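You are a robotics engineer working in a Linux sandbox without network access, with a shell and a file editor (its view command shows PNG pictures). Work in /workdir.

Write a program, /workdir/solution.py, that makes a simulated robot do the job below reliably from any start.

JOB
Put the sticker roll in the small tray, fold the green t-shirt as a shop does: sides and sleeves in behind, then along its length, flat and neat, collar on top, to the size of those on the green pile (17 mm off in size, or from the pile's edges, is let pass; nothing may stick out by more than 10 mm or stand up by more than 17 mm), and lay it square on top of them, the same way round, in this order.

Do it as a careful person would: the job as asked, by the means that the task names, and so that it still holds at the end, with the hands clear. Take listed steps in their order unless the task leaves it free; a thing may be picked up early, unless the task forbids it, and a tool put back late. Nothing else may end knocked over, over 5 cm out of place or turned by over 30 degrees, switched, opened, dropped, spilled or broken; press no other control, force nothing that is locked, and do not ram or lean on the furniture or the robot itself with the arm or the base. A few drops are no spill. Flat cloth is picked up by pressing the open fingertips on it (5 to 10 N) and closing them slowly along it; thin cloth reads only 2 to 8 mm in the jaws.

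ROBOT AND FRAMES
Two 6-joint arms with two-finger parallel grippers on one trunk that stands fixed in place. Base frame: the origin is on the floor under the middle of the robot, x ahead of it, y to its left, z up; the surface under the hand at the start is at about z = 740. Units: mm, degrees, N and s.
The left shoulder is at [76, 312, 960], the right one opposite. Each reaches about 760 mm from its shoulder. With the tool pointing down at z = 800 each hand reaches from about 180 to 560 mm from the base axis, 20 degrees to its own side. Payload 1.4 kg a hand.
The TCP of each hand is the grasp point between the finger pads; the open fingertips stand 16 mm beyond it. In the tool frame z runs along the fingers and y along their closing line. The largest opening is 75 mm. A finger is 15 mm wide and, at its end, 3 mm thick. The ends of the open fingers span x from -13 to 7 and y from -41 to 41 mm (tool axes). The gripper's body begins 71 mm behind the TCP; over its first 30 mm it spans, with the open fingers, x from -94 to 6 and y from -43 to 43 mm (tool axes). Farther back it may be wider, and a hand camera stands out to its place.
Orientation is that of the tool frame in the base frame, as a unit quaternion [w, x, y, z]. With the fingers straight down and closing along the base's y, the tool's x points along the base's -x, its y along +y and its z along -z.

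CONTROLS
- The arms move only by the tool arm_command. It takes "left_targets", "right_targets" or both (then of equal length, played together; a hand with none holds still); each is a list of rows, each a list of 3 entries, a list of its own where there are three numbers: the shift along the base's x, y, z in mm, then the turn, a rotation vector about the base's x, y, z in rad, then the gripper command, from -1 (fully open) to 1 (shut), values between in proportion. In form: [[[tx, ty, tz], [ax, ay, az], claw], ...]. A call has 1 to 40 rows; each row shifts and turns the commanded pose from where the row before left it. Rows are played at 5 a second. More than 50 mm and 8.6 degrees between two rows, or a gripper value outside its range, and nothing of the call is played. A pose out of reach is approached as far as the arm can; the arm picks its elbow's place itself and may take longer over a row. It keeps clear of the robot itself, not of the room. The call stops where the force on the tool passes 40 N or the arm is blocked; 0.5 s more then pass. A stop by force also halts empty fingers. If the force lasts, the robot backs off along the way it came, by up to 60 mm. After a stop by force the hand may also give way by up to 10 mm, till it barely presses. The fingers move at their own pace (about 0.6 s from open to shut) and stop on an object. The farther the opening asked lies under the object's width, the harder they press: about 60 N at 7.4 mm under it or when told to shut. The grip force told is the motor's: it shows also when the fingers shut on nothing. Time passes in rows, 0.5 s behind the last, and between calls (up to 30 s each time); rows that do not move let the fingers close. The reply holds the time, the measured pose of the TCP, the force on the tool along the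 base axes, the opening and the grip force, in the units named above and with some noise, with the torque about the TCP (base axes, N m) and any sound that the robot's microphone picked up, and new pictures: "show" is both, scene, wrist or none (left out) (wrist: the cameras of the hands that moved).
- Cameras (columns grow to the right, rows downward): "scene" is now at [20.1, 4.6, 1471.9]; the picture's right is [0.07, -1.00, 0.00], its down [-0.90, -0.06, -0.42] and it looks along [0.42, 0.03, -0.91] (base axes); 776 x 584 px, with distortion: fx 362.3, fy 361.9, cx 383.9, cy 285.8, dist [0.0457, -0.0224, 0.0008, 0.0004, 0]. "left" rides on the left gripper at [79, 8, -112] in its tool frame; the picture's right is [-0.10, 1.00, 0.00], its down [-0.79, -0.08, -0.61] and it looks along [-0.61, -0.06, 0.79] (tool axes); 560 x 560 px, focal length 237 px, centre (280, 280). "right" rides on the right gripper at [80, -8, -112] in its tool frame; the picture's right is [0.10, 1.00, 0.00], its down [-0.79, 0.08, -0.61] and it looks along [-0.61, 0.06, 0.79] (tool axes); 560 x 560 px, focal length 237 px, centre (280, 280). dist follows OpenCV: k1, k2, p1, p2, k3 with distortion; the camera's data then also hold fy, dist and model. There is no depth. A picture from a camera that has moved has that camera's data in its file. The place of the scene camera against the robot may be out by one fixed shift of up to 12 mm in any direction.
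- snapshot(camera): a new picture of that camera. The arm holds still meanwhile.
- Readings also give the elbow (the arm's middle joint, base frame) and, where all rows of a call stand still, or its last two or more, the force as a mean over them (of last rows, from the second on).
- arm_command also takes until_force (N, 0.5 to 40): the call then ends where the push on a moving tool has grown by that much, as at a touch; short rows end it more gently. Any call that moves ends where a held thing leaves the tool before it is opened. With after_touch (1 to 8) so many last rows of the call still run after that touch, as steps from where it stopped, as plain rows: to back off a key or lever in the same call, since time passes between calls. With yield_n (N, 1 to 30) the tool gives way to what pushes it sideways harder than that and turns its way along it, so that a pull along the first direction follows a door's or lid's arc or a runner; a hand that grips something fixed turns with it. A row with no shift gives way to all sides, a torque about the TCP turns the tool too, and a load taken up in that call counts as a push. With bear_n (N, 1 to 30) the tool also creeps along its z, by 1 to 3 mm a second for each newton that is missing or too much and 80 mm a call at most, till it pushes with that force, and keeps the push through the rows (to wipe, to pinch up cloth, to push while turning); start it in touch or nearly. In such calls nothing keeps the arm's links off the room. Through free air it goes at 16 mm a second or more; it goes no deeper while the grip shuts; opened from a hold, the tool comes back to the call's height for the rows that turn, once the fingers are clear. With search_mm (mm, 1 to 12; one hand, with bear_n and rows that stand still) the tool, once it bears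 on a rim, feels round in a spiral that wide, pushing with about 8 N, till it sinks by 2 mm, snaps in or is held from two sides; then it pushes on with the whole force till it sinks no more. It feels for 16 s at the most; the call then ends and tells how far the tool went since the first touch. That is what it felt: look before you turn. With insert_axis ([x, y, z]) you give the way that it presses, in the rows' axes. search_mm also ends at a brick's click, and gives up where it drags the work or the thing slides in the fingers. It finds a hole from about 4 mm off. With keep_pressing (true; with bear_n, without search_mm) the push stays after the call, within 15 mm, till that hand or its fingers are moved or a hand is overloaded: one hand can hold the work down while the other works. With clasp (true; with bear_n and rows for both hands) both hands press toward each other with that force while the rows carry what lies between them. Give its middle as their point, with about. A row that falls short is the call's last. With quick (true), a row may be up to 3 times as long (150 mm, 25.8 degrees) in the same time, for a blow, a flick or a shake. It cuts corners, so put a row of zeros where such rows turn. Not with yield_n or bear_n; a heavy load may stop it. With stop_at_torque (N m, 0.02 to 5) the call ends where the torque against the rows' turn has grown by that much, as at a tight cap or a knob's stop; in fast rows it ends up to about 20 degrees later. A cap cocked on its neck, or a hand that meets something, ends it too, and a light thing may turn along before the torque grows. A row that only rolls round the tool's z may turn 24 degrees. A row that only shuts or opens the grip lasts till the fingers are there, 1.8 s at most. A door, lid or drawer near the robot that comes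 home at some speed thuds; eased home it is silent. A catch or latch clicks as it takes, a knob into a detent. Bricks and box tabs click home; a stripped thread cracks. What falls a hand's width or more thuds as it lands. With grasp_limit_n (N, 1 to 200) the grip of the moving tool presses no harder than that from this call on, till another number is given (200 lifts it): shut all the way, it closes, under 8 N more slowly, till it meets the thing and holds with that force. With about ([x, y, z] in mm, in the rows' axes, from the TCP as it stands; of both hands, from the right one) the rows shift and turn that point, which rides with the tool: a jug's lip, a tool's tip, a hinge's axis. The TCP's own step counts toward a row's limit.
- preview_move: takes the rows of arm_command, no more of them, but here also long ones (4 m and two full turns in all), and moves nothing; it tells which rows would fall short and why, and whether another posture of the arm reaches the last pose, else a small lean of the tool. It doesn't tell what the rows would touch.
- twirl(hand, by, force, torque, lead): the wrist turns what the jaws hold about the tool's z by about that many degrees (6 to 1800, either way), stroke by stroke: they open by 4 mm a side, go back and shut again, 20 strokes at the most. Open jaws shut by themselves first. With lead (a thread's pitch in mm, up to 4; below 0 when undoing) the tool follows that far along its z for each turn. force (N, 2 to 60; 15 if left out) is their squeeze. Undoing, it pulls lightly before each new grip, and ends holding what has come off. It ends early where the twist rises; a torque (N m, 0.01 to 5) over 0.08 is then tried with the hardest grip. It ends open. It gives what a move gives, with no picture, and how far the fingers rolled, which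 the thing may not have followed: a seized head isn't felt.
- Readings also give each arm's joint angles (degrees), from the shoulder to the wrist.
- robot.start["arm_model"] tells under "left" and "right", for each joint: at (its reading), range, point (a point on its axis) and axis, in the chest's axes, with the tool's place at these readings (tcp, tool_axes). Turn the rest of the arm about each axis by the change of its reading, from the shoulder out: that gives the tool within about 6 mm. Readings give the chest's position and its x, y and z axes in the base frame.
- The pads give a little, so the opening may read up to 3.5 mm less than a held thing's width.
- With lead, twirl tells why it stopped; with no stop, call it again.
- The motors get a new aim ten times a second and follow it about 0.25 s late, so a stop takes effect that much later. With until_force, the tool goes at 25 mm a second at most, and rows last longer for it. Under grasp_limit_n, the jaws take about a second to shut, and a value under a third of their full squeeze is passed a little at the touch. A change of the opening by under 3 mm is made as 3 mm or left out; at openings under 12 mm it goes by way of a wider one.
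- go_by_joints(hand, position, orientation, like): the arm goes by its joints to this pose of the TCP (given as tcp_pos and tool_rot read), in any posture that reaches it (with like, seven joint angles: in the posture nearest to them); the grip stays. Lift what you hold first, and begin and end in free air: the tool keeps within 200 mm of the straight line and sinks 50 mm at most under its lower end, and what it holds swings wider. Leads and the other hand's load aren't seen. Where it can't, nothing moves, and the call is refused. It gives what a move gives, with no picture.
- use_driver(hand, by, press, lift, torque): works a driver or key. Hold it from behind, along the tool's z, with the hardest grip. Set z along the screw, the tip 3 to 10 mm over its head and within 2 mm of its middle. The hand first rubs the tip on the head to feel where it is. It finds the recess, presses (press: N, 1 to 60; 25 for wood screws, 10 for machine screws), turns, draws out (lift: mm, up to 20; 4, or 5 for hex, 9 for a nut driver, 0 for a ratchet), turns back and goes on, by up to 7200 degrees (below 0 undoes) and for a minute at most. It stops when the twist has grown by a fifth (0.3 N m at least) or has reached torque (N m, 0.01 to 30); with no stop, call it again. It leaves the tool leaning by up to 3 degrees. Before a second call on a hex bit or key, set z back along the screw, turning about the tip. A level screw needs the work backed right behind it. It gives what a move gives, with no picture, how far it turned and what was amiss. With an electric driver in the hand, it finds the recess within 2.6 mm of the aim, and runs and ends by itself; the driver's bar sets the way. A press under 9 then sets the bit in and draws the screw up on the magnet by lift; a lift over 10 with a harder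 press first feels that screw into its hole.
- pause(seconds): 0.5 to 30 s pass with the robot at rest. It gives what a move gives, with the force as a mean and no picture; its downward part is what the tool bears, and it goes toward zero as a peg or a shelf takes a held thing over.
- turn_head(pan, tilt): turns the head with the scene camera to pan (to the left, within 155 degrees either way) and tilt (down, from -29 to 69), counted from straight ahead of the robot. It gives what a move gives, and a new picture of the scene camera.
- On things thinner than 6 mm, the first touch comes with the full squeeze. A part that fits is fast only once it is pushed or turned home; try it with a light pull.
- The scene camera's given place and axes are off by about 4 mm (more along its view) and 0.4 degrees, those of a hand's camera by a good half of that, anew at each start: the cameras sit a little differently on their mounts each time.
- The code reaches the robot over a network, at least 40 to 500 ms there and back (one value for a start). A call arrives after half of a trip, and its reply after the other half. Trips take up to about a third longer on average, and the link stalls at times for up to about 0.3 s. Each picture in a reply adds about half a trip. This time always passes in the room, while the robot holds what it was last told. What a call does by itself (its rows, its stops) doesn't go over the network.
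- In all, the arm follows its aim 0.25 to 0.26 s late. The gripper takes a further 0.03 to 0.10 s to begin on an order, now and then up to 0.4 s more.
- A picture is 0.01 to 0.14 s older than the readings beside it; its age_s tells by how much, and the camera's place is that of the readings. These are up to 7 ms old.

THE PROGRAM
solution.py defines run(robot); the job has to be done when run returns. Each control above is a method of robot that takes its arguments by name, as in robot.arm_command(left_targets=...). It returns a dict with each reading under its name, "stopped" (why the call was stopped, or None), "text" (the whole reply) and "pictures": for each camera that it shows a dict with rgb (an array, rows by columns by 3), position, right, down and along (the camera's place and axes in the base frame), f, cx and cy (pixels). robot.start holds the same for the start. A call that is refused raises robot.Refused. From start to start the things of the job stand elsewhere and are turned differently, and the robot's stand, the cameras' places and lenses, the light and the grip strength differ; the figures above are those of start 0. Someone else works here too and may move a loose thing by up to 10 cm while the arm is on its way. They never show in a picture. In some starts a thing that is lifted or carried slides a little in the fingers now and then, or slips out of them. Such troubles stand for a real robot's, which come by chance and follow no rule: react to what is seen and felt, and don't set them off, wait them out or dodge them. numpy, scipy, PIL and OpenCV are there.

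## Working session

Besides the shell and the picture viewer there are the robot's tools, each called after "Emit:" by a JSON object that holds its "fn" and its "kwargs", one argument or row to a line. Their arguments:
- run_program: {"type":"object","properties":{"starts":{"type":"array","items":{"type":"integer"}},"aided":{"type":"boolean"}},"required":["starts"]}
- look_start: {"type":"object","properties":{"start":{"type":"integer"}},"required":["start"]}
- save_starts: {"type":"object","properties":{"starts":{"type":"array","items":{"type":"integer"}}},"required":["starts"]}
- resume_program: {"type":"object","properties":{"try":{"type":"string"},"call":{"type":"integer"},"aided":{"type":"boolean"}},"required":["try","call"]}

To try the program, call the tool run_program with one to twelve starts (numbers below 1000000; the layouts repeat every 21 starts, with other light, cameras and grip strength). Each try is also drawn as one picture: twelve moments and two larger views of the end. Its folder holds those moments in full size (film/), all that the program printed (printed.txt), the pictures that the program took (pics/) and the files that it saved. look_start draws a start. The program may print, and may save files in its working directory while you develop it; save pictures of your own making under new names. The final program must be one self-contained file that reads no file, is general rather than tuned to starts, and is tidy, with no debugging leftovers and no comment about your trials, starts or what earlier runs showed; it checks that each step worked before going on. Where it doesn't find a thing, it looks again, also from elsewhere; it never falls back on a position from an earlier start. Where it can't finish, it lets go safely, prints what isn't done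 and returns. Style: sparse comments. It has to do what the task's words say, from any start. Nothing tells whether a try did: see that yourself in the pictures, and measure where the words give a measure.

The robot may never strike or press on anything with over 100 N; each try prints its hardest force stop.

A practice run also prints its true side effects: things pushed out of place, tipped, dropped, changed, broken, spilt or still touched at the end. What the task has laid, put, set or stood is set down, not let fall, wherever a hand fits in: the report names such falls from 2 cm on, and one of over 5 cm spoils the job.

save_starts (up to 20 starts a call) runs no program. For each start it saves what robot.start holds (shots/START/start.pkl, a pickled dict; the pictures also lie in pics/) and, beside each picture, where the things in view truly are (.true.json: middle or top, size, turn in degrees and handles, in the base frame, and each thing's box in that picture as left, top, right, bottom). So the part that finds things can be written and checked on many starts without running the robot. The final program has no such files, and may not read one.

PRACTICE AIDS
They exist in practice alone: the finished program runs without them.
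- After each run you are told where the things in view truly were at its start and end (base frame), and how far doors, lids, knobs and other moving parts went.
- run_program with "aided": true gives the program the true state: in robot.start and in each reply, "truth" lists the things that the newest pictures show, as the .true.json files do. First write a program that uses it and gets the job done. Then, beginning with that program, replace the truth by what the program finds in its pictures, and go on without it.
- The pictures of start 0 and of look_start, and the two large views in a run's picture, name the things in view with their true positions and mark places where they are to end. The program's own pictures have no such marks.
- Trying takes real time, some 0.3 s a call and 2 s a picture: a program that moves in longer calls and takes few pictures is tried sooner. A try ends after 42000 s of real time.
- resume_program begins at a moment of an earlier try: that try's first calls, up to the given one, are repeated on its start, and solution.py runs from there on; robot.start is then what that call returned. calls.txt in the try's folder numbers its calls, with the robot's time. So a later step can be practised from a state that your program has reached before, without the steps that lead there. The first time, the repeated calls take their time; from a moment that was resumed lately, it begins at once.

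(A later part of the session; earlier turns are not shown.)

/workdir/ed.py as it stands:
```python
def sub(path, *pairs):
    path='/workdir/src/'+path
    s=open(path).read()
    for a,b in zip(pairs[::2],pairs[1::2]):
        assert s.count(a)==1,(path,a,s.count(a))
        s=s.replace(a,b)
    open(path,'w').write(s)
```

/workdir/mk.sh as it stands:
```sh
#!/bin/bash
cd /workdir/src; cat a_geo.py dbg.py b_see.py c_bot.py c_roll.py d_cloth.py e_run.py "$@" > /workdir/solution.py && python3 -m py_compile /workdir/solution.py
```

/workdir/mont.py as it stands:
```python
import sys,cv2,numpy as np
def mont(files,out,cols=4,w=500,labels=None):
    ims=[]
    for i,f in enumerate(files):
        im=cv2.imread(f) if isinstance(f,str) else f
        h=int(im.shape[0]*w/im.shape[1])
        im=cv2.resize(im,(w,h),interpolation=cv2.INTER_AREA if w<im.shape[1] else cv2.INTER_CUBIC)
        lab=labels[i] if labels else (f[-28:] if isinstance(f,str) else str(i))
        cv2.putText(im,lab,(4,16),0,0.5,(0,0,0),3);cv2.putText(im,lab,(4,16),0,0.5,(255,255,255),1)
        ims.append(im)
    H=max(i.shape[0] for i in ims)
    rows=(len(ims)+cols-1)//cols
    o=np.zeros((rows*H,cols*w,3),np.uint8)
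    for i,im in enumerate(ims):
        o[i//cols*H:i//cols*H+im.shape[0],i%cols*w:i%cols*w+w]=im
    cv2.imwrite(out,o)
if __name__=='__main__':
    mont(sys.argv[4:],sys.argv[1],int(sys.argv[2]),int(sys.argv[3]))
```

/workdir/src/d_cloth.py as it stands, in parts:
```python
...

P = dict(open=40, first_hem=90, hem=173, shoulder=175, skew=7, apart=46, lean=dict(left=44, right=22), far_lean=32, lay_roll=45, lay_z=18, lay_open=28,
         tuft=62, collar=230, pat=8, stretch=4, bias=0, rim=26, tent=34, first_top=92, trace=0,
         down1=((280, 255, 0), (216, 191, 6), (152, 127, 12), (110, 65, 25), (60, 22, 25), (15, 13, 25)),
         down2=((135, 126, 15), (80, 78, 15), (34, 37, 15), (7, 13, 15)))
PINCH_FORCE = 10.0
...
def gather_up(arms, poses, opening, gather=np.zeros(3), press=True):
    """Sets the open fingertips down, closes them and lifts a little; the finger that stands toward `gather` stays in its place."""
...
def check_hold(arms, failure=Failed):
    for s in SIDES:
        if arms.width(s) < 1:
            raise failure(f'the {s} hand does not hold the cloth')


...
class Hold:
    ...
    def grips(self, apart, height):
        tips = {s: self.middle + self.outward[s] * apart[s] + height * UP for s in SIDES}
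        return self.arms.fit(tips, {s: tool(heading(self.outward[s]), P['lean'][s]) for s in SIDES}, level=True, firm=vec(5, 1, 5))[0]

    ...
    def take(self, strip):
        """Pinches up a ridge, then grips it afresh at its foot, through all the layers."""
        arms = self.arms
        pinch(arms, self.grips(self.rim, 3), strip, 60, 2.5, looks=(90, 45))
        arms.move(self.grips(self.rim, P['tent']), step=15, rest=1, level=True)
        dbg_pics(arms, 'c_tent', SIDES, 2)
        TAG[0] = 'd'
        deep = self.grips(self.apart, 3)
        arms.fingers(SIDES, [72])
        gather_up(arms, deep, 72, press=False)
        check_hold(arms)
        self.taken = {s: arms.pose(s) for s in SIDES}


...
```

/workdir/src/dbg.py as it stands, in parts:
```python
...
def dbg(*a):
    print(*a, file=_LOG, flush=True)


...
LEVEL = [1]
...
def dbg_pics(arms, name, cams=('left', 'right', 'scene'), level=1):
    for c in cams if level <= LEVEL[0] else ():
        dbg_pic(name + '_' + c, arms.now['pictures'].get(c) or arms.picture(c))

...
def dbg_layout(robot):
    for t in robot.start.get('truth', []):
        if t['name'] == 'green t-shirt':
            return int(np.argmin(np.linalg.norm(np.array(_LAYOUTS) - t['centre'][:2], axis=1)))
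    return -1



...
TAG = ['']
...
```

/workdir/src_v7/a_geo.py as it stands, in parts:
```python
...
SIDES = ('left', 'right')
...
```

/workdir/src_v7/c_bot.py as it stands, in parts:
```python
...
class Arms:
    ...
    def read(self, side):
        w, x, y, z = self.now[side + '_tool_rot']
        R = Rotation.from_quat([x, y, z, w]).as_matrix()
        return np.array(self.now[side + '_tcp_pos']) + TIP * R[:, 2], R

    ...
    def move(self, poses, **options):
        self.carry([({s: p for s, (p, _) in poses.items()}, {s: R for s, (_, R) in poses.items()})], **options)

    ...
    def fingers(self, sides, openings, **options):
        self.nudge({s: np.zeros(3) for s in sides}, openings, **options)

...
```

View /workdir/pics/m4.png

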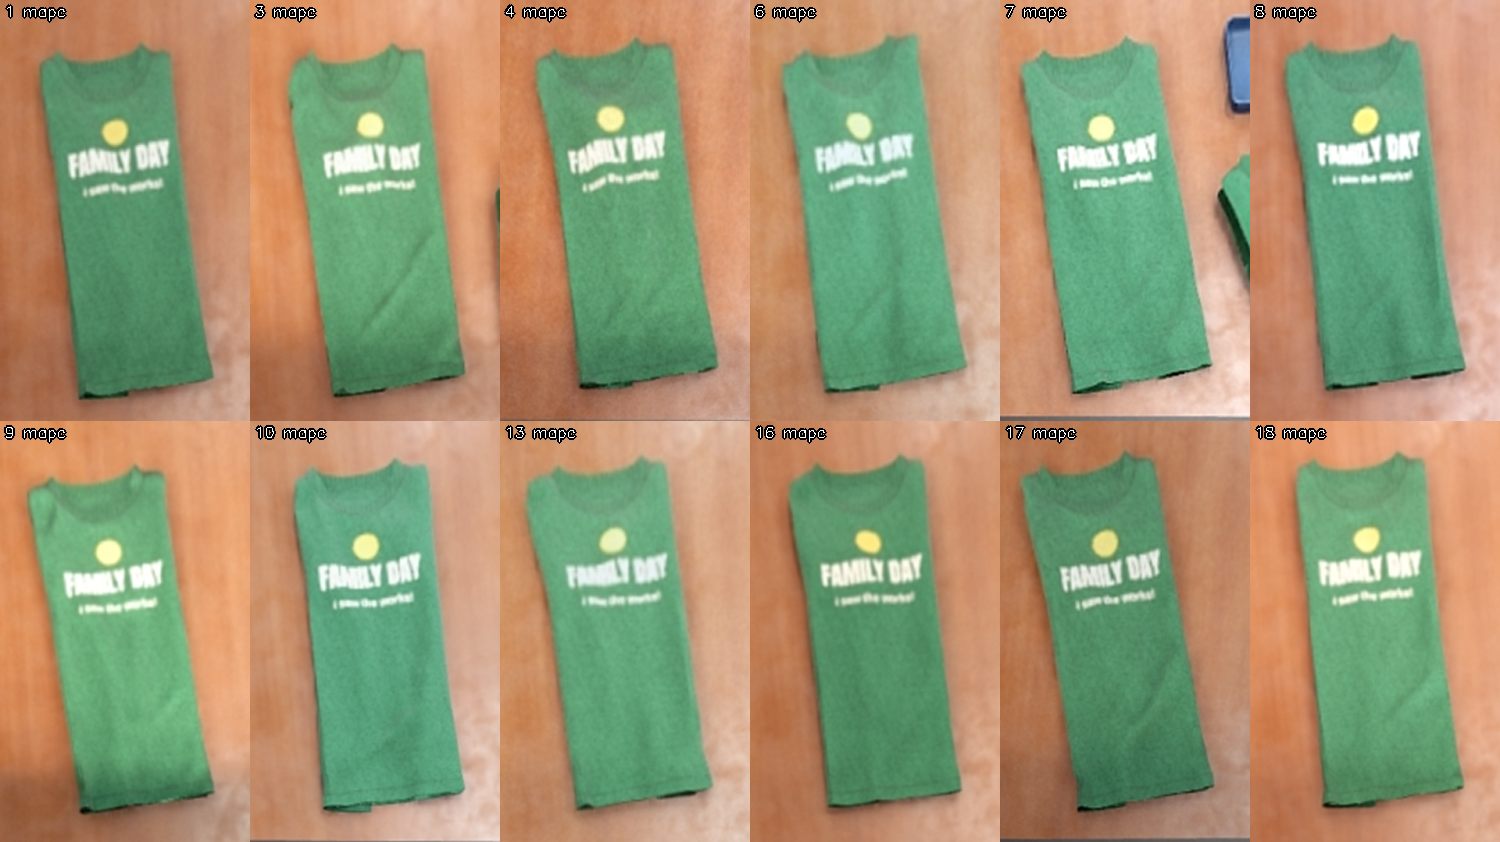

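```bash
cd /workdir && cat > t49.py <<'E'
import glob,re,ast,sys,numpy as np
rows=[]
def parse(S):
    own=ast.literal_eval(re.findall(r'own (\[\[.*?\]\])',S)[0]); e=ast.literal_eval(S[S.index('[['):S.index(']]')+2]); neck=ast.literal_eval(re.findall(r'neck (\[.*?\])',S)[0])
    return own,e,neck
for d in sorted(sum([glob.glob('runs/%s_*'%a) for a in sys.argv[1:]],[])):
    try: T=re.sub(r'np\.float64\(([^)]*)\)',r'\1',open(d+'/log.txt').read())
    except OSError: continue
    L=T.split('\n'); S=[l for l in L if l.startswith('STRIP strip')]; D=[l for l in L if l.startswith('END top')]; H=[i for i,l in enumerate(L) if l.startswith('TRUTH hang')]
    if not S or not D or not H or 'own' not in S[-1]: continue
    o,e,n=parse(S[-1]); oh,_,nh=parse(L[H[0]]); oe,C,ne=parse(D[0])
    t=[l for l in L[H[0]-3:H[0]] if l.startswith(' t')][-1]; tips=np.array([ast.literal_eval(x) for x in re.findall(r'[LR] (\[.*?\]) F',t)])
    ax=tips[0]-tips[1]; gap=np.linalg.norm(ax); ax=ax/gap; m=tips.mean(0)
    hem=np.mean([m[2]-x[2] for x in oh[:2]]); nk=m[2]-nh[2]
    lw=int(re.findall(r'LAY \S+ \S+ W(\d+)',T)[0])
    rows.append((C[3][1]-C[2][1],d[5:].replace('_start','/'),lw,(e[3][1]-e[3][0]+e[4][1]-e[4][0])/2,n[0]-o[2][0],n[0]-o[3][0],o[2][1]-o[3][1],gap,nk,hem,oh[2][2]-nh[2],oh[3][2]-nh[2],(np.array(oh[2])-m)@ax,(np.array(oh[3])-m)@ax,(np.array(nh)-m)@ax,tips[0][2]-tips[1][2]))
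for r in sorted(rows): print('%d %6s lw %d | w %d s %d %3d cross %3d | gap %3d neck %d hem %d | hang s %d %3d t %3d %3d n %3d dz %2d'%r)
A=np.array([[r[3],r[4],r[5],r[6],r[7],r[8]-r[9]] for r in rows]); y=np.array([r[2] for r in rows]); print(A.mean(0).round(),A.std(0).round(1)); A=np.c_[A-A.mean(0),np.ones(len(A))]
c=np.linalg.lstsq(A,y,rcond=None)[0]; s=np.std(y-A@c); print(c.round(2),(s*np.sqrt(np.diag(np.linalg.inv(A.T@A)))).round(2),s,y.std())
E
python3 t49.py 026 029 030 031
```

```text
156  031/8 lw 169 | w 165 s 81  91 cross 134 | gap  80 neck 160 hem 154 | hang s 65  85 t  61 -61 n -16 dz  6
165 030/15 lw 178 | w 161 s 86  85 cross 131 | gap  93 neck 156 hem 160 | hang s 76  82 t  65 -53 n   5 dz  1
168 031/16 lw 175 | w 171 s 80  85 cross 117 | gap  71 neck 149 hem 148 | hang s 47  57 t  47 -56 n  -1 dz  4
168 031/17 lw 188 | w 163 s 80  91 cross 141 | gap  85 neck 154 hem 156 | hang s 68  76 t  88 -48 n  27 dz  2
173 026/12 lw 171 | w 163 s 93  89 cross 127 | gap  96 neck 160 hem 164 | hang s 62  78 t  66 -56 n   2 dz  3
173  030/6 lw 172 | w 160 s 87  88 cross 124 | gap  95 neck 163 hem 146 | hang s 52  74 t  36 -56 n   5 dz  9
174 030/18 lw 185 | w 157 s 93  89 cross 118 | gap  99 neck 161 hem 148 | hang s 78  81 t  68 -49 n  10 dz  1
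174  030/2 lw 180 | w 163 s 79  87 cross 126 | gap  96 neck 166 hem 150 | hang s 52  81 t  45 -51 n  -3 dz -4
175 029/16 lw 168 | w 156 s 99  97 cross 140 | gap  97 neck 164 hem 150 | hang s 73  93 t  59 -68 n  -3 dz  2
175  030/3 lw 178 | w 160 s 81  86 cross 144 | gap  92 neck 156 hem 151 | hang s 66  82 t  80 -54 n   7 dz -2
177 031/18 lw 193 | w 170 s 89  80 cross 104 | gap  72 neck 157 hem 142 | hang s 69  69 t  58 -40 n  -6 dz  4
178 029/15 lw 184 | w 168 s 85  79 cross 128 | gap  95 neck 159 hem 157 | hang s 71  77 t  67 -49 n   3 dz -2
178 030/17 lw 199 | w 168 s 80  90 cross 130 | gap  99 neck 161 hem 152 | hang s 62  73 t  63 -50 n   9 dz  5
178  031/1 lw 189 | w 171 s 86  87 cross 109 | gap  70 neck 156 hem 159 | hang s 68  67 t  48 -54 n -10 dz  6
178 031/13 lw 170 | w 172 s 90  70 cross 120 | gap  76 neck 154 hem 152 | hang s 61  48 t  57 -47 n  -5 dz -1
178  031/7 lw 169 | w 158 s 90  90 cross 128 | gap  85 neck 162 hem 153 | hang s 62  79 t  54 -49 n   7 dz  3
180  029/2 lw 186 | w 169 s 88  92 cross 126 | gap  97 neck 168 hem 156 | hang s 57  88 t  39 -54 n   0 dz  0
184  026/0 lw 205 | w 175 s 54  75 cross  70 | gap  95 neck 165 hem 147 | hang s 47  63 t  16 -32 n -16 dz -3
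185  031/6 lw 176 | w 169 s 81  85 cross 122 | gap  76 neck 158 hem 151 | hang s 48  69 t  15 -54 n  -8 dz  5
187  029/7 lw 192 | w 164 s 79 111 cross 131 | gap  96 neck 170 hem 144 | hang s 50  98 t  38 -55 n  -8 dz  3
190  026/6 lw 186 | w 166 s 81  86 cross 122 | gap  96 neck 153 hem 151 | hang s 38  72 t  47 -56 n -16 dz  1
190  029/8 lw 180 | w 160 s 85 114 cross 144 | gap  90 neck 167 hem 169 | hang s 63 117 t  55 -73 n -11 dz  0
190  030/4 lw 189 | w 176 s 76  84 cross 113 | gap  94 neck 170 hem 147 | hang s 54  75 t  42 -39 n  20 dz -1
190  031/4 lw 193 | w 164 s 70  80 cross  93 | gap  76 neck 167 hem 144 | hang s 65  70 t  52 -39 n  10 dz  1
192  030/7 lw 181 | w 170 s 87  82 cross  97 | gap  94 neck 172 hem 149 | hang s 61  61 t  46 -45 n -16 dz  4
193 029/13 lw 205 | w 182 s 93 117 cross  81 | gap 108 neck 156 hem 155 | hang s 44 122 t  25 -31 n  23 dz -13
193  030/8 lw 186 | w 162 s 77  91 cross 126 | gap  98 neck 163 hem 143 | hang s 45  87 t  28 -57 n -15 dz  3
194 029/18 lw 200 | w 164 s 81 102 cross 135 | gap 112 neck 160 hem 154 | hang s 39  75 t  45 -59 n  25 dz  0
196 026/11 lw 203 | w 177 s 85  78 cross 109 | gap  96 neck 158 hem 149 | hang s 44  74 t  29 -46 n -12 dz  0
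196 029/10 lw 196 | w 170 s 81  89 cross 127 | gap 105 neck 171 hem 148 | hang s 56  65 t  43 -54 n -10 dz  6
196  029/6 lw 181 | w 164 s 90 101 cross 125 | gap 111 neck 153 hem 156 | hang s 37 104 t  24 -54 n  -2 dz -3
199 026/19 lw 175 | w 165 s 81  72 cross 130 | gap  98 neck 155 hem 146 | hang s 60  64 t  61 -58 n -12 dz  0
200 029/17 lw 189 | w 161 s 82 106 cross 136 | gap 111 neck 153 hem 149 | hang s 44 100 t  48 -66 n   7 dz -2
202 026/14 lw 209 | w 186 s 90  92 cross  86 | gap 100 neck 171 hem 144 | hang s 64  63 t  34 -15 n   3 dz -1
206  026/5 lw 209 | w 177 s 78  86 cross 104 | gap  97 neck 150 hem 149 | hang s 39  69 t  17 -35 n  -1 dz -3
206 031/10 lw 213 | w 177 s 81  87 cross 109 | gap  88 neck 167 hem 154 | hang s 48  57 t  36 -26 n  25 dz  1
207  026/1 lw 200 | w 168 s 74 104 cross 117 | gap 100 neck 164 hem 155 | hang s 34  76 t   8 -69 n -15 dz  0
207  029/3 lw 181 | w 161 s 71 106 cross 130 | gap  91 neck 165 hem 154 | hang s 34 109 t  36 -61 n  -6 dz  2
209  029/4 lw 204 | w 160 s 68  96 cross  95 | gap 111 neck 156 hem 150 | hang s 28  81 t  21 -51 n   5 dz -1
209 030/13 lw 198 | w 166 s 78  87 cross 130 | gap  99 neck 161 hem 150 | hang s 39  67 t  38 -57 n   6 dz -3
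210  026/7 lw 217 | w 178 s 95  80 cross  80 | gap  96 neck 157 hem 150 | hang s 40  60 t  29 -19 n  -3 dz  2
213 030/10 lw 201 | w 168 s 74  86 cross 127 | gap  95 neck 175 hem 146 | hang s 39  68 t  21 -66 n   0 dz  5
216 030/16 lw 204 | w 170 s 74  88 cross 122 | gap  96 neck 165 hem 150 | hang s 52  55 t  31 -49 n -19 dz -3
217  026/9 lw 209 | w 181 s 81  81 cross  95 | gap 100 neck 182 hem 140 | hang s 53  62 t  19 -40 n  -2 dz  0
217  031/9 lw 215 | w 174 s 80  73 cross  87 | gap  77 neck 175 hem 139 | hang s 54  55 t  15 -37 n  -2 dz  2
219  026/3 lw 203 | w 177 s 73  92 cross 110 | gap  95 neck 158 hem 150 | hang s 32  71 t  19 -50 n   0 dz  4
224  031/3 lw 222 | w 183 s 75  82 cross  90 | gap  87 neck 156 hem 153 | hang s 27  47 t  16  -8 n   3 dz  1
[169.  82.  89. 117.  94.  11.] [ 7.2  8.  10.3 18.2 10.4 10.6]
[ 1.0100e+00 -4.2000e-01  1.4000e-01 -2.1000e-01  3.2000e-01  1.1000e-01
  1.9098e+02] [0.24 0.15 0.14 0.1  0.13 0.12 1.17] 8.053925333682152 14.286564677528217
```

```bash
cd /workdir && python3 - <<'E'
from ed import sub
sub('d_cloth.py',
"""        arms.move(self.grips(self.rim, P['tent']), step=15, rest=1, level=True)
        dbg_pics(arms, 'c_tent', SIDES, 2)
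        TAG[0] = 'd'
        deep = self.grips(self.apart, 3)
        arms.fingers(SIDES, [72])
        gather_up(arms, deep, 72, press=False)
        check_hold(arms)
""","""        TAG[0] = 'd'
        for apart, tent in zip((self.rim, self.apart), P['tent']):
            arms.move(self.grips(apart, tent), step=15, rest=1, level=True)
            arms.fingers(SIDES, [72])
            gather_up(arms, self.grips(self.apart, 3), 72, press=False)
            check_hold(arms)
""",
"tent=34","tent=(34,)",
"down1=((280, 255, 0), (216, 191, 6), (152, 127, 12), (110, 65, 25), (60, 22, 25), (15, 13, 25))",
"down1=((288, 255, 0), (250, 191, 6), (205, 138, 12), (130, 72, 25), (62, 28, 25), (15, 13, 25))",
"down2=((135, 126, 15), (80, 78, 15), (34, 37, 15), (7, 13, 15))","down2=((148, 130, 15), (88, 80, 15), (38, 39, 15), (7, 13, 15))",
"hem=173, shoulder=175","hem=170, shoulder=175","apart=46","apart=44")
E
cat > src/x1.py <<'E'


def dbg_setup(robot):
    global stow_roll
    k = dbg_layout(robot)
    i = [1, 3, 4, 6, 7, 8, 9, 10, 13, 16, 17, 18].index(k)
    V = [dict(tent=(34, 34), tuft=76), dict(tent=(34, 48), tuft=78), dict(shoulder=169, first_top=89)][i % 3]
    P.update(V)
    LEVEL[0] = 2 if i < 2 else 1
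    dbg('PARAM', k, V)
    stow_roll = dbg_no_roll
E
./mk.sh x1.py && for k in 1 4; do python3 fake.py $k | grep -E "  lack |Error|BACK|Stopped" | cut -c1-200; done
```

```text
BACK 8 -90 7 171 216
BACK 0 0 7 171 216
BACK 0 0 13 172 215
```

Emit:
{"fn": "run_program", "kwargs": {
  "starts": [1,3,4,6,7,8,9,10,13,16,17,18],
  "aided": true
}}

```text
start 1: the program ran to its end; ended at 244 s after 211 calls; force stops 0; side effects: none; picture: runs/033_start1/film.png
truly, at the start (base frame, mm): sticker roll middle [339.0, 261.0, 754.0], turned 170.0 degrees; prize dish top [627.0, -376.0, 744.0], turned -180.0 degrees; green t-shirt middle [427.0, -12.0, 742.0], its own corners (two of the hem, then the upper outer ends) [[577.0, 231.0, 742.0], [245.0, 208.0, 742.0], [184.0, -144.0, 743.0], [687.0, -109.0, 743.0]], the middle of its top edge [442.0, -214.0, 742.0], 100% lying open; folded green t-shirt middle [424.0, -375.0, 771.0], turned -83.0 degrees; folded green t-shirt middle [424.0, -367.0, 750.0], turned -86.0 degrees; small tray middle [627.0, -376.0, 751.0], turned -180.0 degrees
truly, at the end (base frame, mm): sticker roll middle [339.0, 261.0, 754.0], turned 170.0 degrees; prize dish top [627.0, -376.0, 744.0], turned -180.0 degrees; green t-shirt middle [422.0, -370.0, 794.0], its own corners (two of the hem, then the upper outer ends) [[515.0, -316.0, 786.0], [515.0, -392.0, 788.0], [459.0, -321.0, 799.0], [479.0, -404.0, 796.0]], the middle of its top edge [525.0, -339.0, 784.0], 27% lying open; folded green t-shirt middle [424.0, -373.0, 771.0], turned -83.0 degrees; folded green t-shirt middle [426.0, -366.0, 750.0], turned -83.0 degrees

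start 3: the program ran to its end; ended at 214 s after 191 calls; force stops 0; side effects: none; picture: runs/033_start3/film.png
truly, at the start (base frame, mm): sticker roll middle [402.0, 421.0, 754.0], turned 55.0 degrees; prize dish top [621.0, -303.0, 744.0], turned 170.0 degrees; green t-shirt middle [415.0, 85.0, 742.0], its own corners (two of the hem, then the upper outer ends) [[553.0, 335.0, 742.0], [222.0, 295.0, 742.0], [178.0, -59.0, 743.0], [679.0, 1.0, 743.0]], the middle of its top edge [439.0, -116.0, 742.0], 100% lying open; folded green t-shirt middle [406.0, -259.0, 771.0], turned -86.0 degrees; folded green t-shirt middle [405.0, -256.0, 750.0], turned -89.0 degrees; small tray middle [621.0, -303.0, 751.0], turned 170.0 degrees
truly, at the end (base frame, mm): sticker roll middle [402.0, 421.0, 754.0], turned 55.0 degrees; prize dish top [621.0, -303.0, 744.0], turned 170.0 degrees; green t-shirt middle [396.0, -255.0, 793.0], its own corners (two of the hem, then the upper outer ends) [[497.0, -192.0, 786.0], [481.0, -273.0, 789.0], [431.0, -171.0, 794.0], [438.0, -301.0, 797.0]], the middle of its top edge [506.0, -231.0, 783.0], 27% lying open; folded green t-shirt middle [406.0, -258.0, 771.0], turned -86.0 degrees; folded green t-shirt middle [404.0, -255.0, 750.0], turned -89.0 degrees

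start 4: the program ran to its end; ended at 183 s after 145 calls; force stops 0; side effects: none; picture: runs/033_start4/film.png
truly, at the start (base frame, mm): sticker roll middle [425.0, 365.0, 754.0], turned 29.0 degrees; prize dish top [601.0, -327.0, 744.0], turned 173.0 degrees; green t-shirt middle [439.0, 47.0, 742.0], its own corners (two of the hem, then the upper outer ends) [[610.0, 276.0, 742.0], [277.0, 282.0, 742.0], [185.0, -63.0, 743.0], [690.0, -72.0, 743.0]], the middle of its top edge [436.0, -156.0, 742.0], 100% lying open; folded green t-shirt middle [386.0, -316.0, 771.0], turned -77.0 degrees; folded green t-shirt middle [384.0, -309.0, 750.0], turned -80.0 degrees; small tray middle [601.0, -327.0, 751.0], turned 173.0 degrees
truly, at the end (base frame, mm): sticker roll middle [425.0, 365.0, 754.0], turned 29.0 degrees; prize dish top [601.0, -327.0, 744.0], turned 173.0 degrees; green t-shirt middle [375.0, -304.0, 793.0], its own corners (two of the hem, then the upper outer ends) [[476.0, -282.0, 792.0], [472.0, -332.0, 787.0], [420.0, -237.0, 794.0], [444.0, -318.0, 798.0]], the middle of its top edge [484.0, -294.0, 790.0], 28% lying open; folded green t-shirt middle [382.0, -312.0, 771.0], turned -79.0 degrees; folded green t-shirt middle [382.0, -304.0, 750.0], turned -81.0 degrees

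start 6: the program ran to its end; ended at 257 s after 179 calls; force stops 0; side effects: none; picture: runs/033_start6/film.png
truly, at the start (base frame, mm): sticker roll middle [437.0, 368.0, 754.0], turned -34.0 degrees; prize dish top [658.0, -340.0, 744.0], turned -178.0 degrees; green t-shirt middle [444.0, 15.0, 742.0], its own corners (two of the hem, then the upper outer ends) [[584.0, 264.0, 742.0], [253.0, 228.0, 742.0], [206.0, -126.0, 743.0], [707.0, -71.0, 743.0]], the middle of its top edge [466.0, -186.0, 742.0], 100% lying open; folded green t-shirt middle [451.0, -349.0, 771.0], turned -84.0 degrees; folded green t-shirt middle [451.0, -344.0, 750.0], turned -86.0 degrees
truly, at the end (base frame, mm): sticker roll middle [437.0, 368.0, 754.0], turned -34.0 degrees; prize dish top [658.0, -340.0, 744.0], turned -178.0 degrees; green t-shirt middle [440.0, -344.0, 793.0], its own corners (two of the hem, then the upper outer ends) [[537.0, -305.0, 791.0], [542.0, -350.0, 788.0], [458.0, -262.0, 789.0], [483.0, -394.0, 795.0]], the middle of its top edge [547.0, -319.0, 790.0], 26% lying open; folded green t-shirt middle [450.0, -342.0, 771.0], turned -82.0 degrees; folded green t-shirt middle [452.0, -339.0, 750.0], turned -82.0 degrees

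start 7: the program ran to its end; ended at 208 s after 152 calls; force stops 0; side effects: none; picture: runs/033_start7/film.png
truly, at the start (base frame, mm): sticker roll middle [441.0, 458.0, 754.0], turned 69.0 degrees; prize dish top [636.0, -193.0, 744.0], turned -175.0 degrees; green t-shirt middle [416.0, 119.0, 742.0], its own corners (two of the hem, then the upper outer ends) [[547.0, 372.0, 742.0], [217.0, 324.0, 742.0], [183.0, -31.0, 743.0], [682.0, 42.0, 743.0]], the middle of its top edge [445.0, -82.0, 742.0], 100% lying open; folded green t-shirt middle [423.0, -240.0, 771.0], turned -70.0 degrees; folded green t-shirt middle [421.0, -232.0, 750.0], turned -72.0 degrees; small tray middle [636.0, -193.0, 751.0], turned -175.0 degrees
truly, at the end (base frame, mm): sticker roll middle [441.0, 458.0, 754.0], turned 69.0 degrees; prize dish top [636.0, -193.0, 744.0], turned -175.0 degrees; green t-shirt middle [413.0, -238.0, 793.0], its own corners (two of the hem, then the upper outer ends) [[494.0, -156.0, 786.0], [514.0, -237.0, 790.0], [419.0, -154.0, 792.0], [473.0, -263.0, 795.0]], the middle of its top edge [514.0, -192.0, 785.0], 28% lying open; folded green t-shirt middle [422.0, -238.0, 771.0], turned -70.0 degrees; folded green t-shirt middle [420.0, -230.0, 750.0], turned -73.0 degrees

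start 8: the program ran to its end; ended at 219 s after 170 calls; force stops 0; side effects: none; picture: runs/033_start8/film.png
truly, at the start (base frame, mm): sticker roll middle [394.0, 363.0, 754.0], turned -121.0 degrees; prize dish top [657.0, -303.0, 744.0], turned -180.0 degrees; green t-shirt middle [455.0, 59.0, 742.0], its own corners (two of the hem, then the upper outer ends) [[603.0, 303.0, 742.0], [271.0, 277.0, 742.0], [212.0, -75.0, 743.0], [715.0, -36.0, 743.0]], the middle of its top edge [470.0, -143.0, 742.0], 100% lying open; folded green t-shirt middle [450.0, -291.0, 771.0], turned -91.0 degrees; folded green t-shirt middle [448.0, -290.0, 750.0], turned -94.0 degrees; small tray middle [657.0, -303.0, 751.0], turned -180.0 degrees
truly, at the end (base frame, mm): sticker roll middle [394.0, 363.0, 754.0], turned -121.0 degrees; prize dish top [657.0, -303.0, 744.0], turned -180.0 degrees; green t-shirt middle [435.0, -262.0, 793.0], its own corners (two of the hem, then the upper outer ends) [[541.0, -262.0, 783.0], [525.0, -312.0, 787.0], [482.0, -247.0, 805.0], [460.0, -326.0, 804.0]], the middle of its top edge [545.0, -244.0, 800.0], 26% lying open; folded green t-shirt middle [445.0, -289.0, 771.0], turned -94.0 degrees; folded green t-shirt middle [445.0, -289.0, 750.0], turned -94.0 degrees

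start 9: the program ran to its end; ended at 285 s after 179 calls; force stops 0; side effects: none; picture: runs/033_start9/film.png
truly, at the start (base frame, mm): sticker roll middle [525.0, 240.0, 754.0], turned -62.0 degrees; prize dish top [646.0, -423.0, 744.0], turned -176.0 degrees; green t-shirt middle [422.0, -74.0, 742.0], its own corners (two of the hem, then the upper outer ends) [[554.0, 179.0, 742.0], [224.0, 132.0, 742.0], [188.0, -223.0, 743.0], [688.0, -152.0, 743.0]], the middle of its top edge [450.0, -275.0, 742.0], 100% lying open; folded green t-shirt middle [437.0, -443.0, 771.0], turned -81.0 degrees; folded green t-shirt middle [437.0, -437.0, 750.0], turned -84.0 degrees; footstool leg middle [567.0, 572.0, 619.0], turned -176.0 degrees; small tray middle [646.0, -423.0, 751.0], turned -176.0 degrees
truly, at the end (base frame, mm): sticker roll middle [525.0, 240.0, 754.0], turned -62.0 degrees; prize dish top [646.0, -423.0, 744.0], turned -176.0 degrees; green t-shirt middle [455.0, -456.0, 793.0], its own corners (two of the hem, then the upper outer ends) [[518.0, -405.0, 792.0], [551.0, -449.0, 787.0], [470.0, -379.0, 792.0], [529.0, -450.0, 797.0]], the middle of its top edge [553.0, -402.0, 783.0], 27% lying open; folded green t-shirt middle [455.0, -429.0, 771.0], turned -74.0 degrees; folded green t-shirt middle [455.0, -420.0, 750.0], turned -75.0 degrees

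start 10: the program ran to its end; ended at 243 s after 179 calls; force stops 0; side effects: none; picture: runs/033_start10/film.png
truly, at the start (base frame, mm): sticker roll middle [374.0, 333.0, 754.0], turned -78.0 degrees; prize dish top [632.0, -282.0, 744.0], turned -170.0 degrees; green t-shirt middle [417.0, 49.0, 742.0], its own corners (two of the hem, then the upper outer ends) [[546.0, 304.0, 742.0], [217.0, 252.0, 742.0], [186.0, -104.0, 743.0], [685.0, -25.0, 743.0]], the middle of its top edge [449.0, -151.0, 742.0], 100% lying open; folded green t-shirt middle [428.0, -297.0, 771.0], turned -84.0 degrees; folded green t-shirt middle [426.0, -295.0, 750.0], turned -87.0 degrees; small tray middle [632.0, -282.0, 751.0], turned -170.0 degrees
truly, at the end (base frame, mm): sticker roll middle [374.0, 333.0, 754.0], turned -78.0 degrees; prize dish top [632.0, -282.0, 744.0], turned -170.0 degrees; green t-shirt middle [406.0, -260.0, 791.0], its own corners (two of the hem, then the upper outer ends) [[513.0, -214.0, 786.0], [495.0, -307.0, 783.0], [460.0, -199.0, 779.0], [434.0, -322.0, 800.0]], the middle of its top edge [517.0, -271.0, 783.0], 24% lying open; folded green t-shirt middle [424.0, -305.0, 771.0], turned -89.0 degrees; folded green t-shirt middle [424.0, -303.0, 750.0], turned -88.0 degrees

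start 13: the program ran to its end; ended at 264 s after 168 calls; force stops 0; side effects: none; picture: runs/033_start13/film.png
truly, at the start (base frame, mm): sticker roll middle [349.0, 299.0, 754.0], turned -109.0 degrees; green t-shirt middle [421.0, 31.0, 742.0], its own corners (two of the hem, then the upper outer ends) [[559.0, 281.0, 742.0], [228.0, 241.0, 742.0], [184.0, -113.0, 743.0], [686.0, -53.0, 743.0]], the middle of its top edge [446.0, -171.0, 742.0], 100% lying open; folded green t-shirt middle [437.0, -323.0, 771.0], turned -86.0 degrees; folded green t-shirt middle [435.0, -319.0, 750.0], turned -89.0 degrees; small tray middle [639.0, -322.0, 751.0], turned -177.0 degrees
truly, at the end (base frame, mm): sticker roll middle [349.0, 299.0, 754.0], turned -109.0 degrees; prize dish top [639.0, -322.0, 744.0], turned -177.0 degrees; green t-shirt middle [418.0, -311.0, 793.0], its own corners (two of the hem, then the upper outer ends) [[521.0, -292.0, 786.0], [518.0, -366.0, 783.0], [456.0, -233.0, 790.0], [466.0, -354.0, 800.0]], the middle of its top edge [527.0, -308.0, 785.0], 27% lying open; folded green t-shirt middle [425.0, -314.0, 771.0], turned -90.0 degrees; folded green t-shirt middle [429.0, -320.0, 750.0], turned -89.0 degrees

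start 16: the program ran to its end; ended at 271 s after 170 calls; force stops 0; side effects: none; picture: runs/033_start16/film.png
truly, at the start (base frame, mm): sticker roll middle [454.0, 321.0, 754.0], turned 3.0 degrees; prize dish top [642.0, -269.0, 744.0], turned -175.0 degrees; green t-shirt middle [419.0, 39.0, 742.0], its own corners (two of the hem, then the upper outer ends) [[548.0, 294.0, 742.0], [219.0, 243.0, 742.0], [186.0, -112.0, 743.0], [685.0, -36.0, 743.0]], the middle of its top edge [449.0, -161.0, 742.0], 100% lying open; folded green t-shirt middle [430.0, -314.0, 771.0], turned -75.0 degrees; folded green t-shirt middle [429.0, -305.0, 750.0], turned -78.0 degrees; small tray middle [642.0, -269.0, 751.0], turned -175.0 degrees
truly, at the end (base frame, mm): sticker roll middle [454.0, 321.0, 754.0], turned 3.0 degrees; prize dish top [642.0, -269.0, 744.0], turned -175.0 degrees; green t-shirt middle [430.0, -313.0, 795.0], its own corners (two of the hem, then the upper outer ends) [[504.0, -222.0, 786.0], [511.0, -286.0, 797.0], [446.0, -234.0, 792.0], [482.0, -358.0, 800.0]], the middle of its top edge [530.0, -278.0, 783.0], 25% lying open; folded green t-shirt middle [425.0, -304.0, 771.0], turned -74.0 degrees; folded green t-shirt middle [425.0, -296.0, 750.0], turned -75.0 degrees

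start 17: the program ran to its end; ended at 216 s after 156 calls; force stops 0; side effects: none; picture: runs/033_start17/film.png
truly, at the start (base frame, mm): sticker roll middle [498.0, 348.0, 754.0], turned -116.0 degrees; prize dish top [597.0, -317.0, 744.0], turned 174.0 degrees; green t-shirt middle [438.0, 66.0, 742.0], its own corners (two of the hem, then the upper outer ends) [[613.0, 291.0, 742.0], [280.0, 304.0, 742.0], [181.0, -39.0, 743.0], [685.0, -59.0, 743.0]], the middle of its top edge [430.0, -137.0, 742.0], 100% lying open; folded green t-shirt middle [383.0, -299.0, 771.0], turned -109.0 degrees; folded green t-shirt middle [382.0, -298.0, 750.0], turned -112.0 degrees; small tray middle [597.0, -317.0, 751.0], turned 174.0 degrees
truly, at the end (base frame, mm): sticker roll middle [498.0, 348.0, 754.0], turned -116.0 degrees; prize dish top [597.0, -317.0, 744.0], turned 174.0 degrees; green t-shirt middle [378.0, -275.0, 794.0], its own corners (two of the hem, then the upper outer ends) [[481.0, -271.0, 792.0], [453.0, -341.0, 783.0], [445.0, -220.0, 792.0], [407.0, -337.0, 797.0]], the middle of its top edge [491.0, -291.0, 784.0], 27% lying open; folded green t-shirt middle [391.0, -276.0, 771.0], turned -106.0 degrees; folded green t-shirt middle [389.0, -280.0, 750.0], turned -107.0 degrees

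start 18: the program ran to its end; ended at 214 s after 170 calls; force stops 0; side effects: none; picture: runs/033_start18/film.png
truly, at the start (base frame, mm): sticker roll middle [405.0, 351.0, 754.0], turned -90.0 degrees; prize dish top [640.0, -318.0, 744.0], turned -174.0 degrees; green t-shirt middle [412.0, 42.0, 742.0], its own corners (two of the hem, then the upper outer ends) [[540.0, 297.0, 742.0], [211.0, 245.0, 742.0], [181.0, -111.0, 743.0], [679.0, -32.0, 743.0]], the middle of its top edge [444.0, -158.0, 742.0], 100% lying open; folded green t-shirt middle [433.0, -318.0, 771.0], turned -79.0 degrees; folded green t-shirt middle [433.0, -311.0, 750.0], turned -81.0 degrees
truly, at the end (base frame, mm): sticker roll middle [405.0, 351.0, 754.0], turned -90.0 degrees; prize dish top [640.0, -318.0, 744.0], turned -174.0 degrees; green t-shirt middle [404.0, -319.0, 793.0], its own corners (two of the hem, then the upper outer ends) [[523.0, -295.0, 786.0], [495.0, -373.0, 790.0], [454.0, -244.0, 790.0], [434.0, -382.0, 797.0]], the middle of its top edge [514.0, -321.0, 786.0], 27% lying open; folded green t-shirt middle [411.0, -320.0, 771.0], turned -92.0 degrees; folded green t-shirt middle [411.0, -324.0, 750.0], turned -92.0 degrees
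```

```bash
cd /workdir && python3 sum.py 033 f | cut -c1-330; python3 t49.py 033 | head -12; python3 pk.py 033 end_f 797
```

```text
1 tent (34 34) tuft 76 a 3.3/3.7 b 3.3/4.1 w[167,164,165,167,174] sp-2 own[19,-25,40,-52] 
  c 7.0/6.3 d 7.0/6.7 d 8.9/8.9 LAY -15 12 W187 LAY 7 2 W188 
   f top813 [[-96,-85],[-90,79],[103,-79],[91,113]] W192 hem[45,-30] sl[47,-37] n[104,21]
3 tent (34 48) tuft 78 a 4.0/3.4 b 1.9/3.1 b 4.0 w[180,167,160,162,168] sp2 own[53,-10,88,-43] 
  c 5.6/7.1 d 7.4/7.1 d 8.7/9.0 LAY -10 10 W187 LAY 5 6 W192 
   f top812 [[-105,-88],[-106,76],[97,-71],[85,105]] W176 hem[59,-20] sl[85,-45] n[102,20]
4 shoulder 169 first_top 89 a 3.5/3.5 b 3.5/3.9 w[161,162,161,162,170] sp1 own[15,-23,78,-48] 
  c 6.6/6.6 d 7.4/7.0 LAY 2 7 W184 LAY 6 1 W188 
   f top810 [[-110,-70],[-89,98],[86,-91],[95,97]] W188 hem[12,-37] sl[66,-18] n[104,-2]
6 tent (34 34) tuft 76 a 4.0/3.3 b 3.6/3.5 w[169,161,160,160,164] sp-3 own[28,-14,77,-60] 
  c 6.4/7.3 d 7.4/6.6 d 8.4/7.5 LAY -15 12 W184 LAY 6 6 W185 
   f top811 [[-103,-88],[-109,70],[89,-91],[84,95]] W186 hem[25,-21] sl[77,-57] n[99,9]
7 tent (34 48) tuft 78 a 4.2/3.2 b 3.9/3.4 w[167,165,164,163,169] sp-2 own[29,-16,81,-45] 
  c 5.4/7.0 d 7.1/7.0 d 7.8/7.0 LAY -7 11 W182 LAY 8 5 W188 
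   f top810 [[-105,-85],[-109,75],[82,-98],[81,105]] W203 hem[52,-31] sl[80,-41] n[102,12]
8 shoulder 169 first_top 89 a 3.5/3.5 b 3.8/3.5 w[173,165,162,156,158] sp4 own[34,-30,22,-64] 
  c 6.6/7.3 d 7.0/6.6 LAY 3 -16 W148 LAY 9 -5 W141 
   f top816 [[-120,-42],[-94,117],[71,-73],[88,115]] W188 hem[33,-18] sl[45,-36] n[96,52]
9 tent (34 34) tuft 76 a 3.9/3.5 b 3.5/3.5 w[166,165,167,167,174] sp-4 own[5,-33,57,-61] 
  c 7.4/5.1 d 7.0/6.6 d 10.1/10.5 LAY -1 6 W197 LAY 7 3 W207 
   f top816 [[-84,-130],[-105,31],[115,-96],[65,100]] W196 hem[6,-45] sl[44,-40] n[102,-2]
10 tent (34 48) tuft 78 a 4.1/3.2 b 3.8/3.5 w[165,155,155,154,163] sp0 own[17,-26,77,-62] 
  c 6.2/6.2 d 7.0/7.0 d 10.5/8.1 LAY -9 -7 W166 LAY 3 -1 W168 
   f top813 [[-129,-16],[-100,123],[72,-55],[104,110]] W165 hem[89,-4] sl[107,-18] n[93,33]
13 shoulder 169 first_top 89 a 3.5/3.7 b 3.9/3.9 w[163,163,152,157,171] sp-6 own[21,-15,78,-55] 
  c 6.9/6.2 d 7.4/7.1 LAY 5 12 W199 LAY 7 6 W198 
   f top809 [[-102,-81],[-105,76],[100,-75],[89,104]] W179 hem[23,-51] sl[82,-39] n[102,6]
16 tent (34 34) tuft 76 a 3.6/3.6 b 3.6/3.6 w[163,162,161,159,165] sp-4 own[25,-11,73,-63] 
  c 5.0/6.5 d 6.8/7.6 d 9.4/11.2 LAY -9 -29 W174 LAY 6 -10 W179 LAY 8 -3 W174 
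   f top820 [[-82,-96],[-93,59],[104,-93],[75,106]] W199 hem[57,-6] sl[61,-68] n[108,-4]
17 tent (34 48) tuft 78 a 4.0/2.9 b 3.1/3.1 w[161,166,165,166,171] sp2 own[31,-6,76,-52] 
  c 5.0/6.5 d 6.8/7.2 d 7.6/8.4 LAY 0 0 W192 
   f top813 [[-110,-79],[-104,77],[92,-84],[83,100]] W184 hem[30,-45] sl[69,-54] n[100,13]
18 shoulder 169 first_top 89 a 3.8/3.5 b 3.5/3.0 w[172,169,161,154,161] sp-2 own[28,-25,85,-56] 
  c 6.2/6.8 d 7.0/7.0 LAY 2 -9 W178 LAY 8 -6 W183 
   f top810 [[-113,-65],[-93,83],[91,-86],[100,81]] W167 hem[28,-49] sl[77,-62] n[102,2]
165 033/10 lw 166 | w 158 s 77  83 cross 139 | gap  93 neck 130 hem 120 | hang s 73  77 t  67 -62 n  -7 dz  8
170  033/3 lw 187 | w 165 s 77  87 cross 131 | gap  89 neck 122 hem 113 | hang s 71  73 t  88 -37 n  28 dz  4
172 033/17 lw 192 | w 168 s 77  80 cross 128 | gap  82 neck 135 hem 121 | hang s 64  74 t  69 -48 n  13 dz  2
172 033/18 lw 178 | w 157 s 85  87 cross 141 | gap  91 neck 152 hem 159 | hang s 67  74 t  85 -48 n  18 dz  0
176  033/7 lw 182 | w 166 s 83  82 cross 126 | gap  85 neck 135 hem 123 | hang s 79  72 t  80 -39 n  13 dz  2
177 033/13 lw 199 | w 164 s 84  77 cross 133 | gap  92 neck 158 hem 155 | hang s 78  70 t  83 -42 n  11 dz -5
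184  033/1 lw 187 | w 170 s 83  76 cross  92 | gap  90 neck 124 hem 117 | hang s 62  54 t  39 -49 n  11 dz  3
186  033/4 lw 184 | w 166 s 79  71 cross 126 | gap  90 neck 154 hem 150 | hang s 58  53 t  74 -19 n  21 dz -1
186  033/6 lw 184 | w 162 s 83  86 cross 137 | gap  86 neck 121 hem 121 | hang s 76  83 t  75 -51 n  -1 dz  6
186  033/8 lw 148 | w 157 s 78  95 cross  86 | gap  92 neck 153 hem 161 | hang s 58  87 t  19 -58 n  27 dz -7
193 033/16 lw 174 | w 162 s 80  85 cross 136 | gap  86 neck 125 hem 123 | hang s 55  86 t  52 -70 n -38 dz  7
194  033/9 lw 197 | w 170 s 78  67 cross 118 | gap  91 neck 146 hem 121 | hang s 67  58 t  49 -52 n -15 dz  6
```

View /workdir/pics/m3.png

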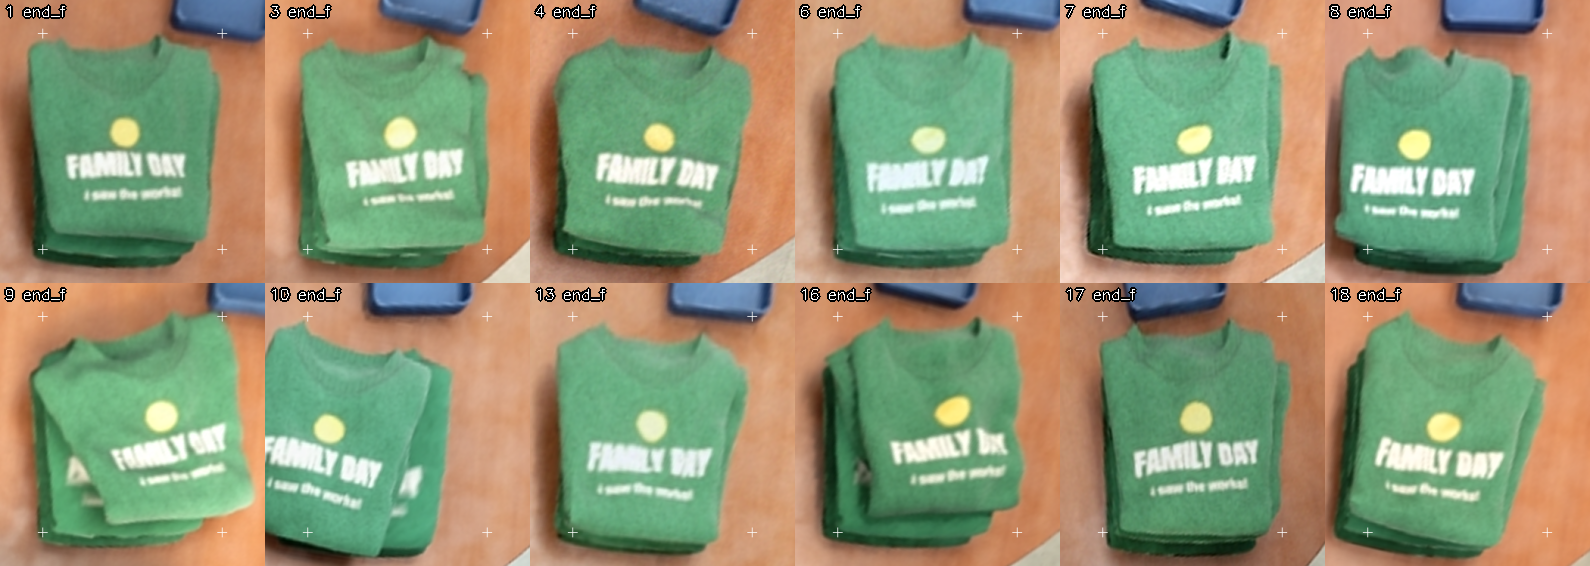

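```bash
cd /workdir && for k in 8 9 10 16; do echo == $k; grep -hE "^(PACK|END top|LAY)" runs/033_start$k/log.txt | tail -5 | head -3 | cut -c1-170; done; sed -n '/^LAY 3 -1/,/^END/p' runs/033_start10/log.txt | grep "^ t" | head -3 | cut -c1-200; python3 - <<'E'
import cv2
from mont import mont
F=['033_start1/d_held_left','033_start1/d_held_right','033_start3/d_held_left','033_start3/d_held_right']
ims=[cv2.imread('runs/%s.png'%f) for f in F]
G=['033_start8/d_down1_scene','033_start9/d_down1_scene','033_start10/d_down1_scene','033_start16/d_down2_scene']
ims+=[cv2.resize(cv2.imread('runs/%s.png'%f)[210:430,420:640],(560,560),interpolation=cv2.INTER_CUBIC) for f in G]
mont(ims,'pics/m1.png',4,390,F+G)
E
```

```text
== 8
PACK down top 836.0 [[-77, -71], [-74, 88], [103, -72], [98, 98]] own [[98, 33], [102, -14], [50, 34], [37, -49]] neck [109, 48]
LAY 9 -5 W141
END top 818.0 [[-119, -43], [-91, 116], [78, -73], [90, 113]] own [[93, 32], [83, -15], [37, 42], [17, -39]] neck [100, 47] centre [-10, 26] e pile [444, -250] -1
== 9
PACK down top 837.0 [[-60, -85], [-49, 71], [113, -108], [115, 90]] own [[89, -1], [98, -54], [62, 46], [77, -45]] neck [124, -18]
LAY 7 3 W207
END top 820.0 [[-83, -131], [-97, 42], [114, -95], [72, 99]] own [[68, 5], [84, -46], [30, 45], [64, -41]] neck [103, -5] centre [-7, -25] e pile [413, -294] 12
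== 10
PACK down top 856.0 [[-79, -80], [-72, 73], [89, -90], [93, 82]] own [[90, 60], [81, -32], [34, 74], [24, -57]] neck [102, 0]
LAY 3 -1 W168
END top 814.0 [[-128, -15], [-99, 125], [72, -55], [105, 110]] own [[91, 88], [72, -4], [39, 107], [11, -18]] neck [93, 33] centre [-16, 45] e pile [411, -247] 4
== 16
LAY 6 -10 W179
PACK down top 843.0 [[-40, -68], [-55, 90], [85, -100], [98, 102]] own [[112, 51], [89, -11], [55, 67], [24, -58]] neck [109, -13]
LAY 8 -3 W174
 t176.8 w3554 n1 L [394, -229, 805] F[0, -3, 1] w10.0 R [404, -313, 796] F[1, 2, 2] w8.1 [('l', 64, 32, 44), ('r', -66, 22, -42)]  
 t182.6 w3707 n2 L [393, -226, 801] F[0, 0, 1] w28.1 R [404, -314, 796] F[0, 0, 1] w28.1 [('l', 64, 32, 44), ('r', -66, 22, -42)]  
 t185.2 w3766 n9 L [375, -133, 863] F[2, -2, -1] w28.1 R [414, -406, 865] F[0, 1, -1] w28.1 [('l', 67, 31, 44), ('r', -79, 21, -41)]  
```

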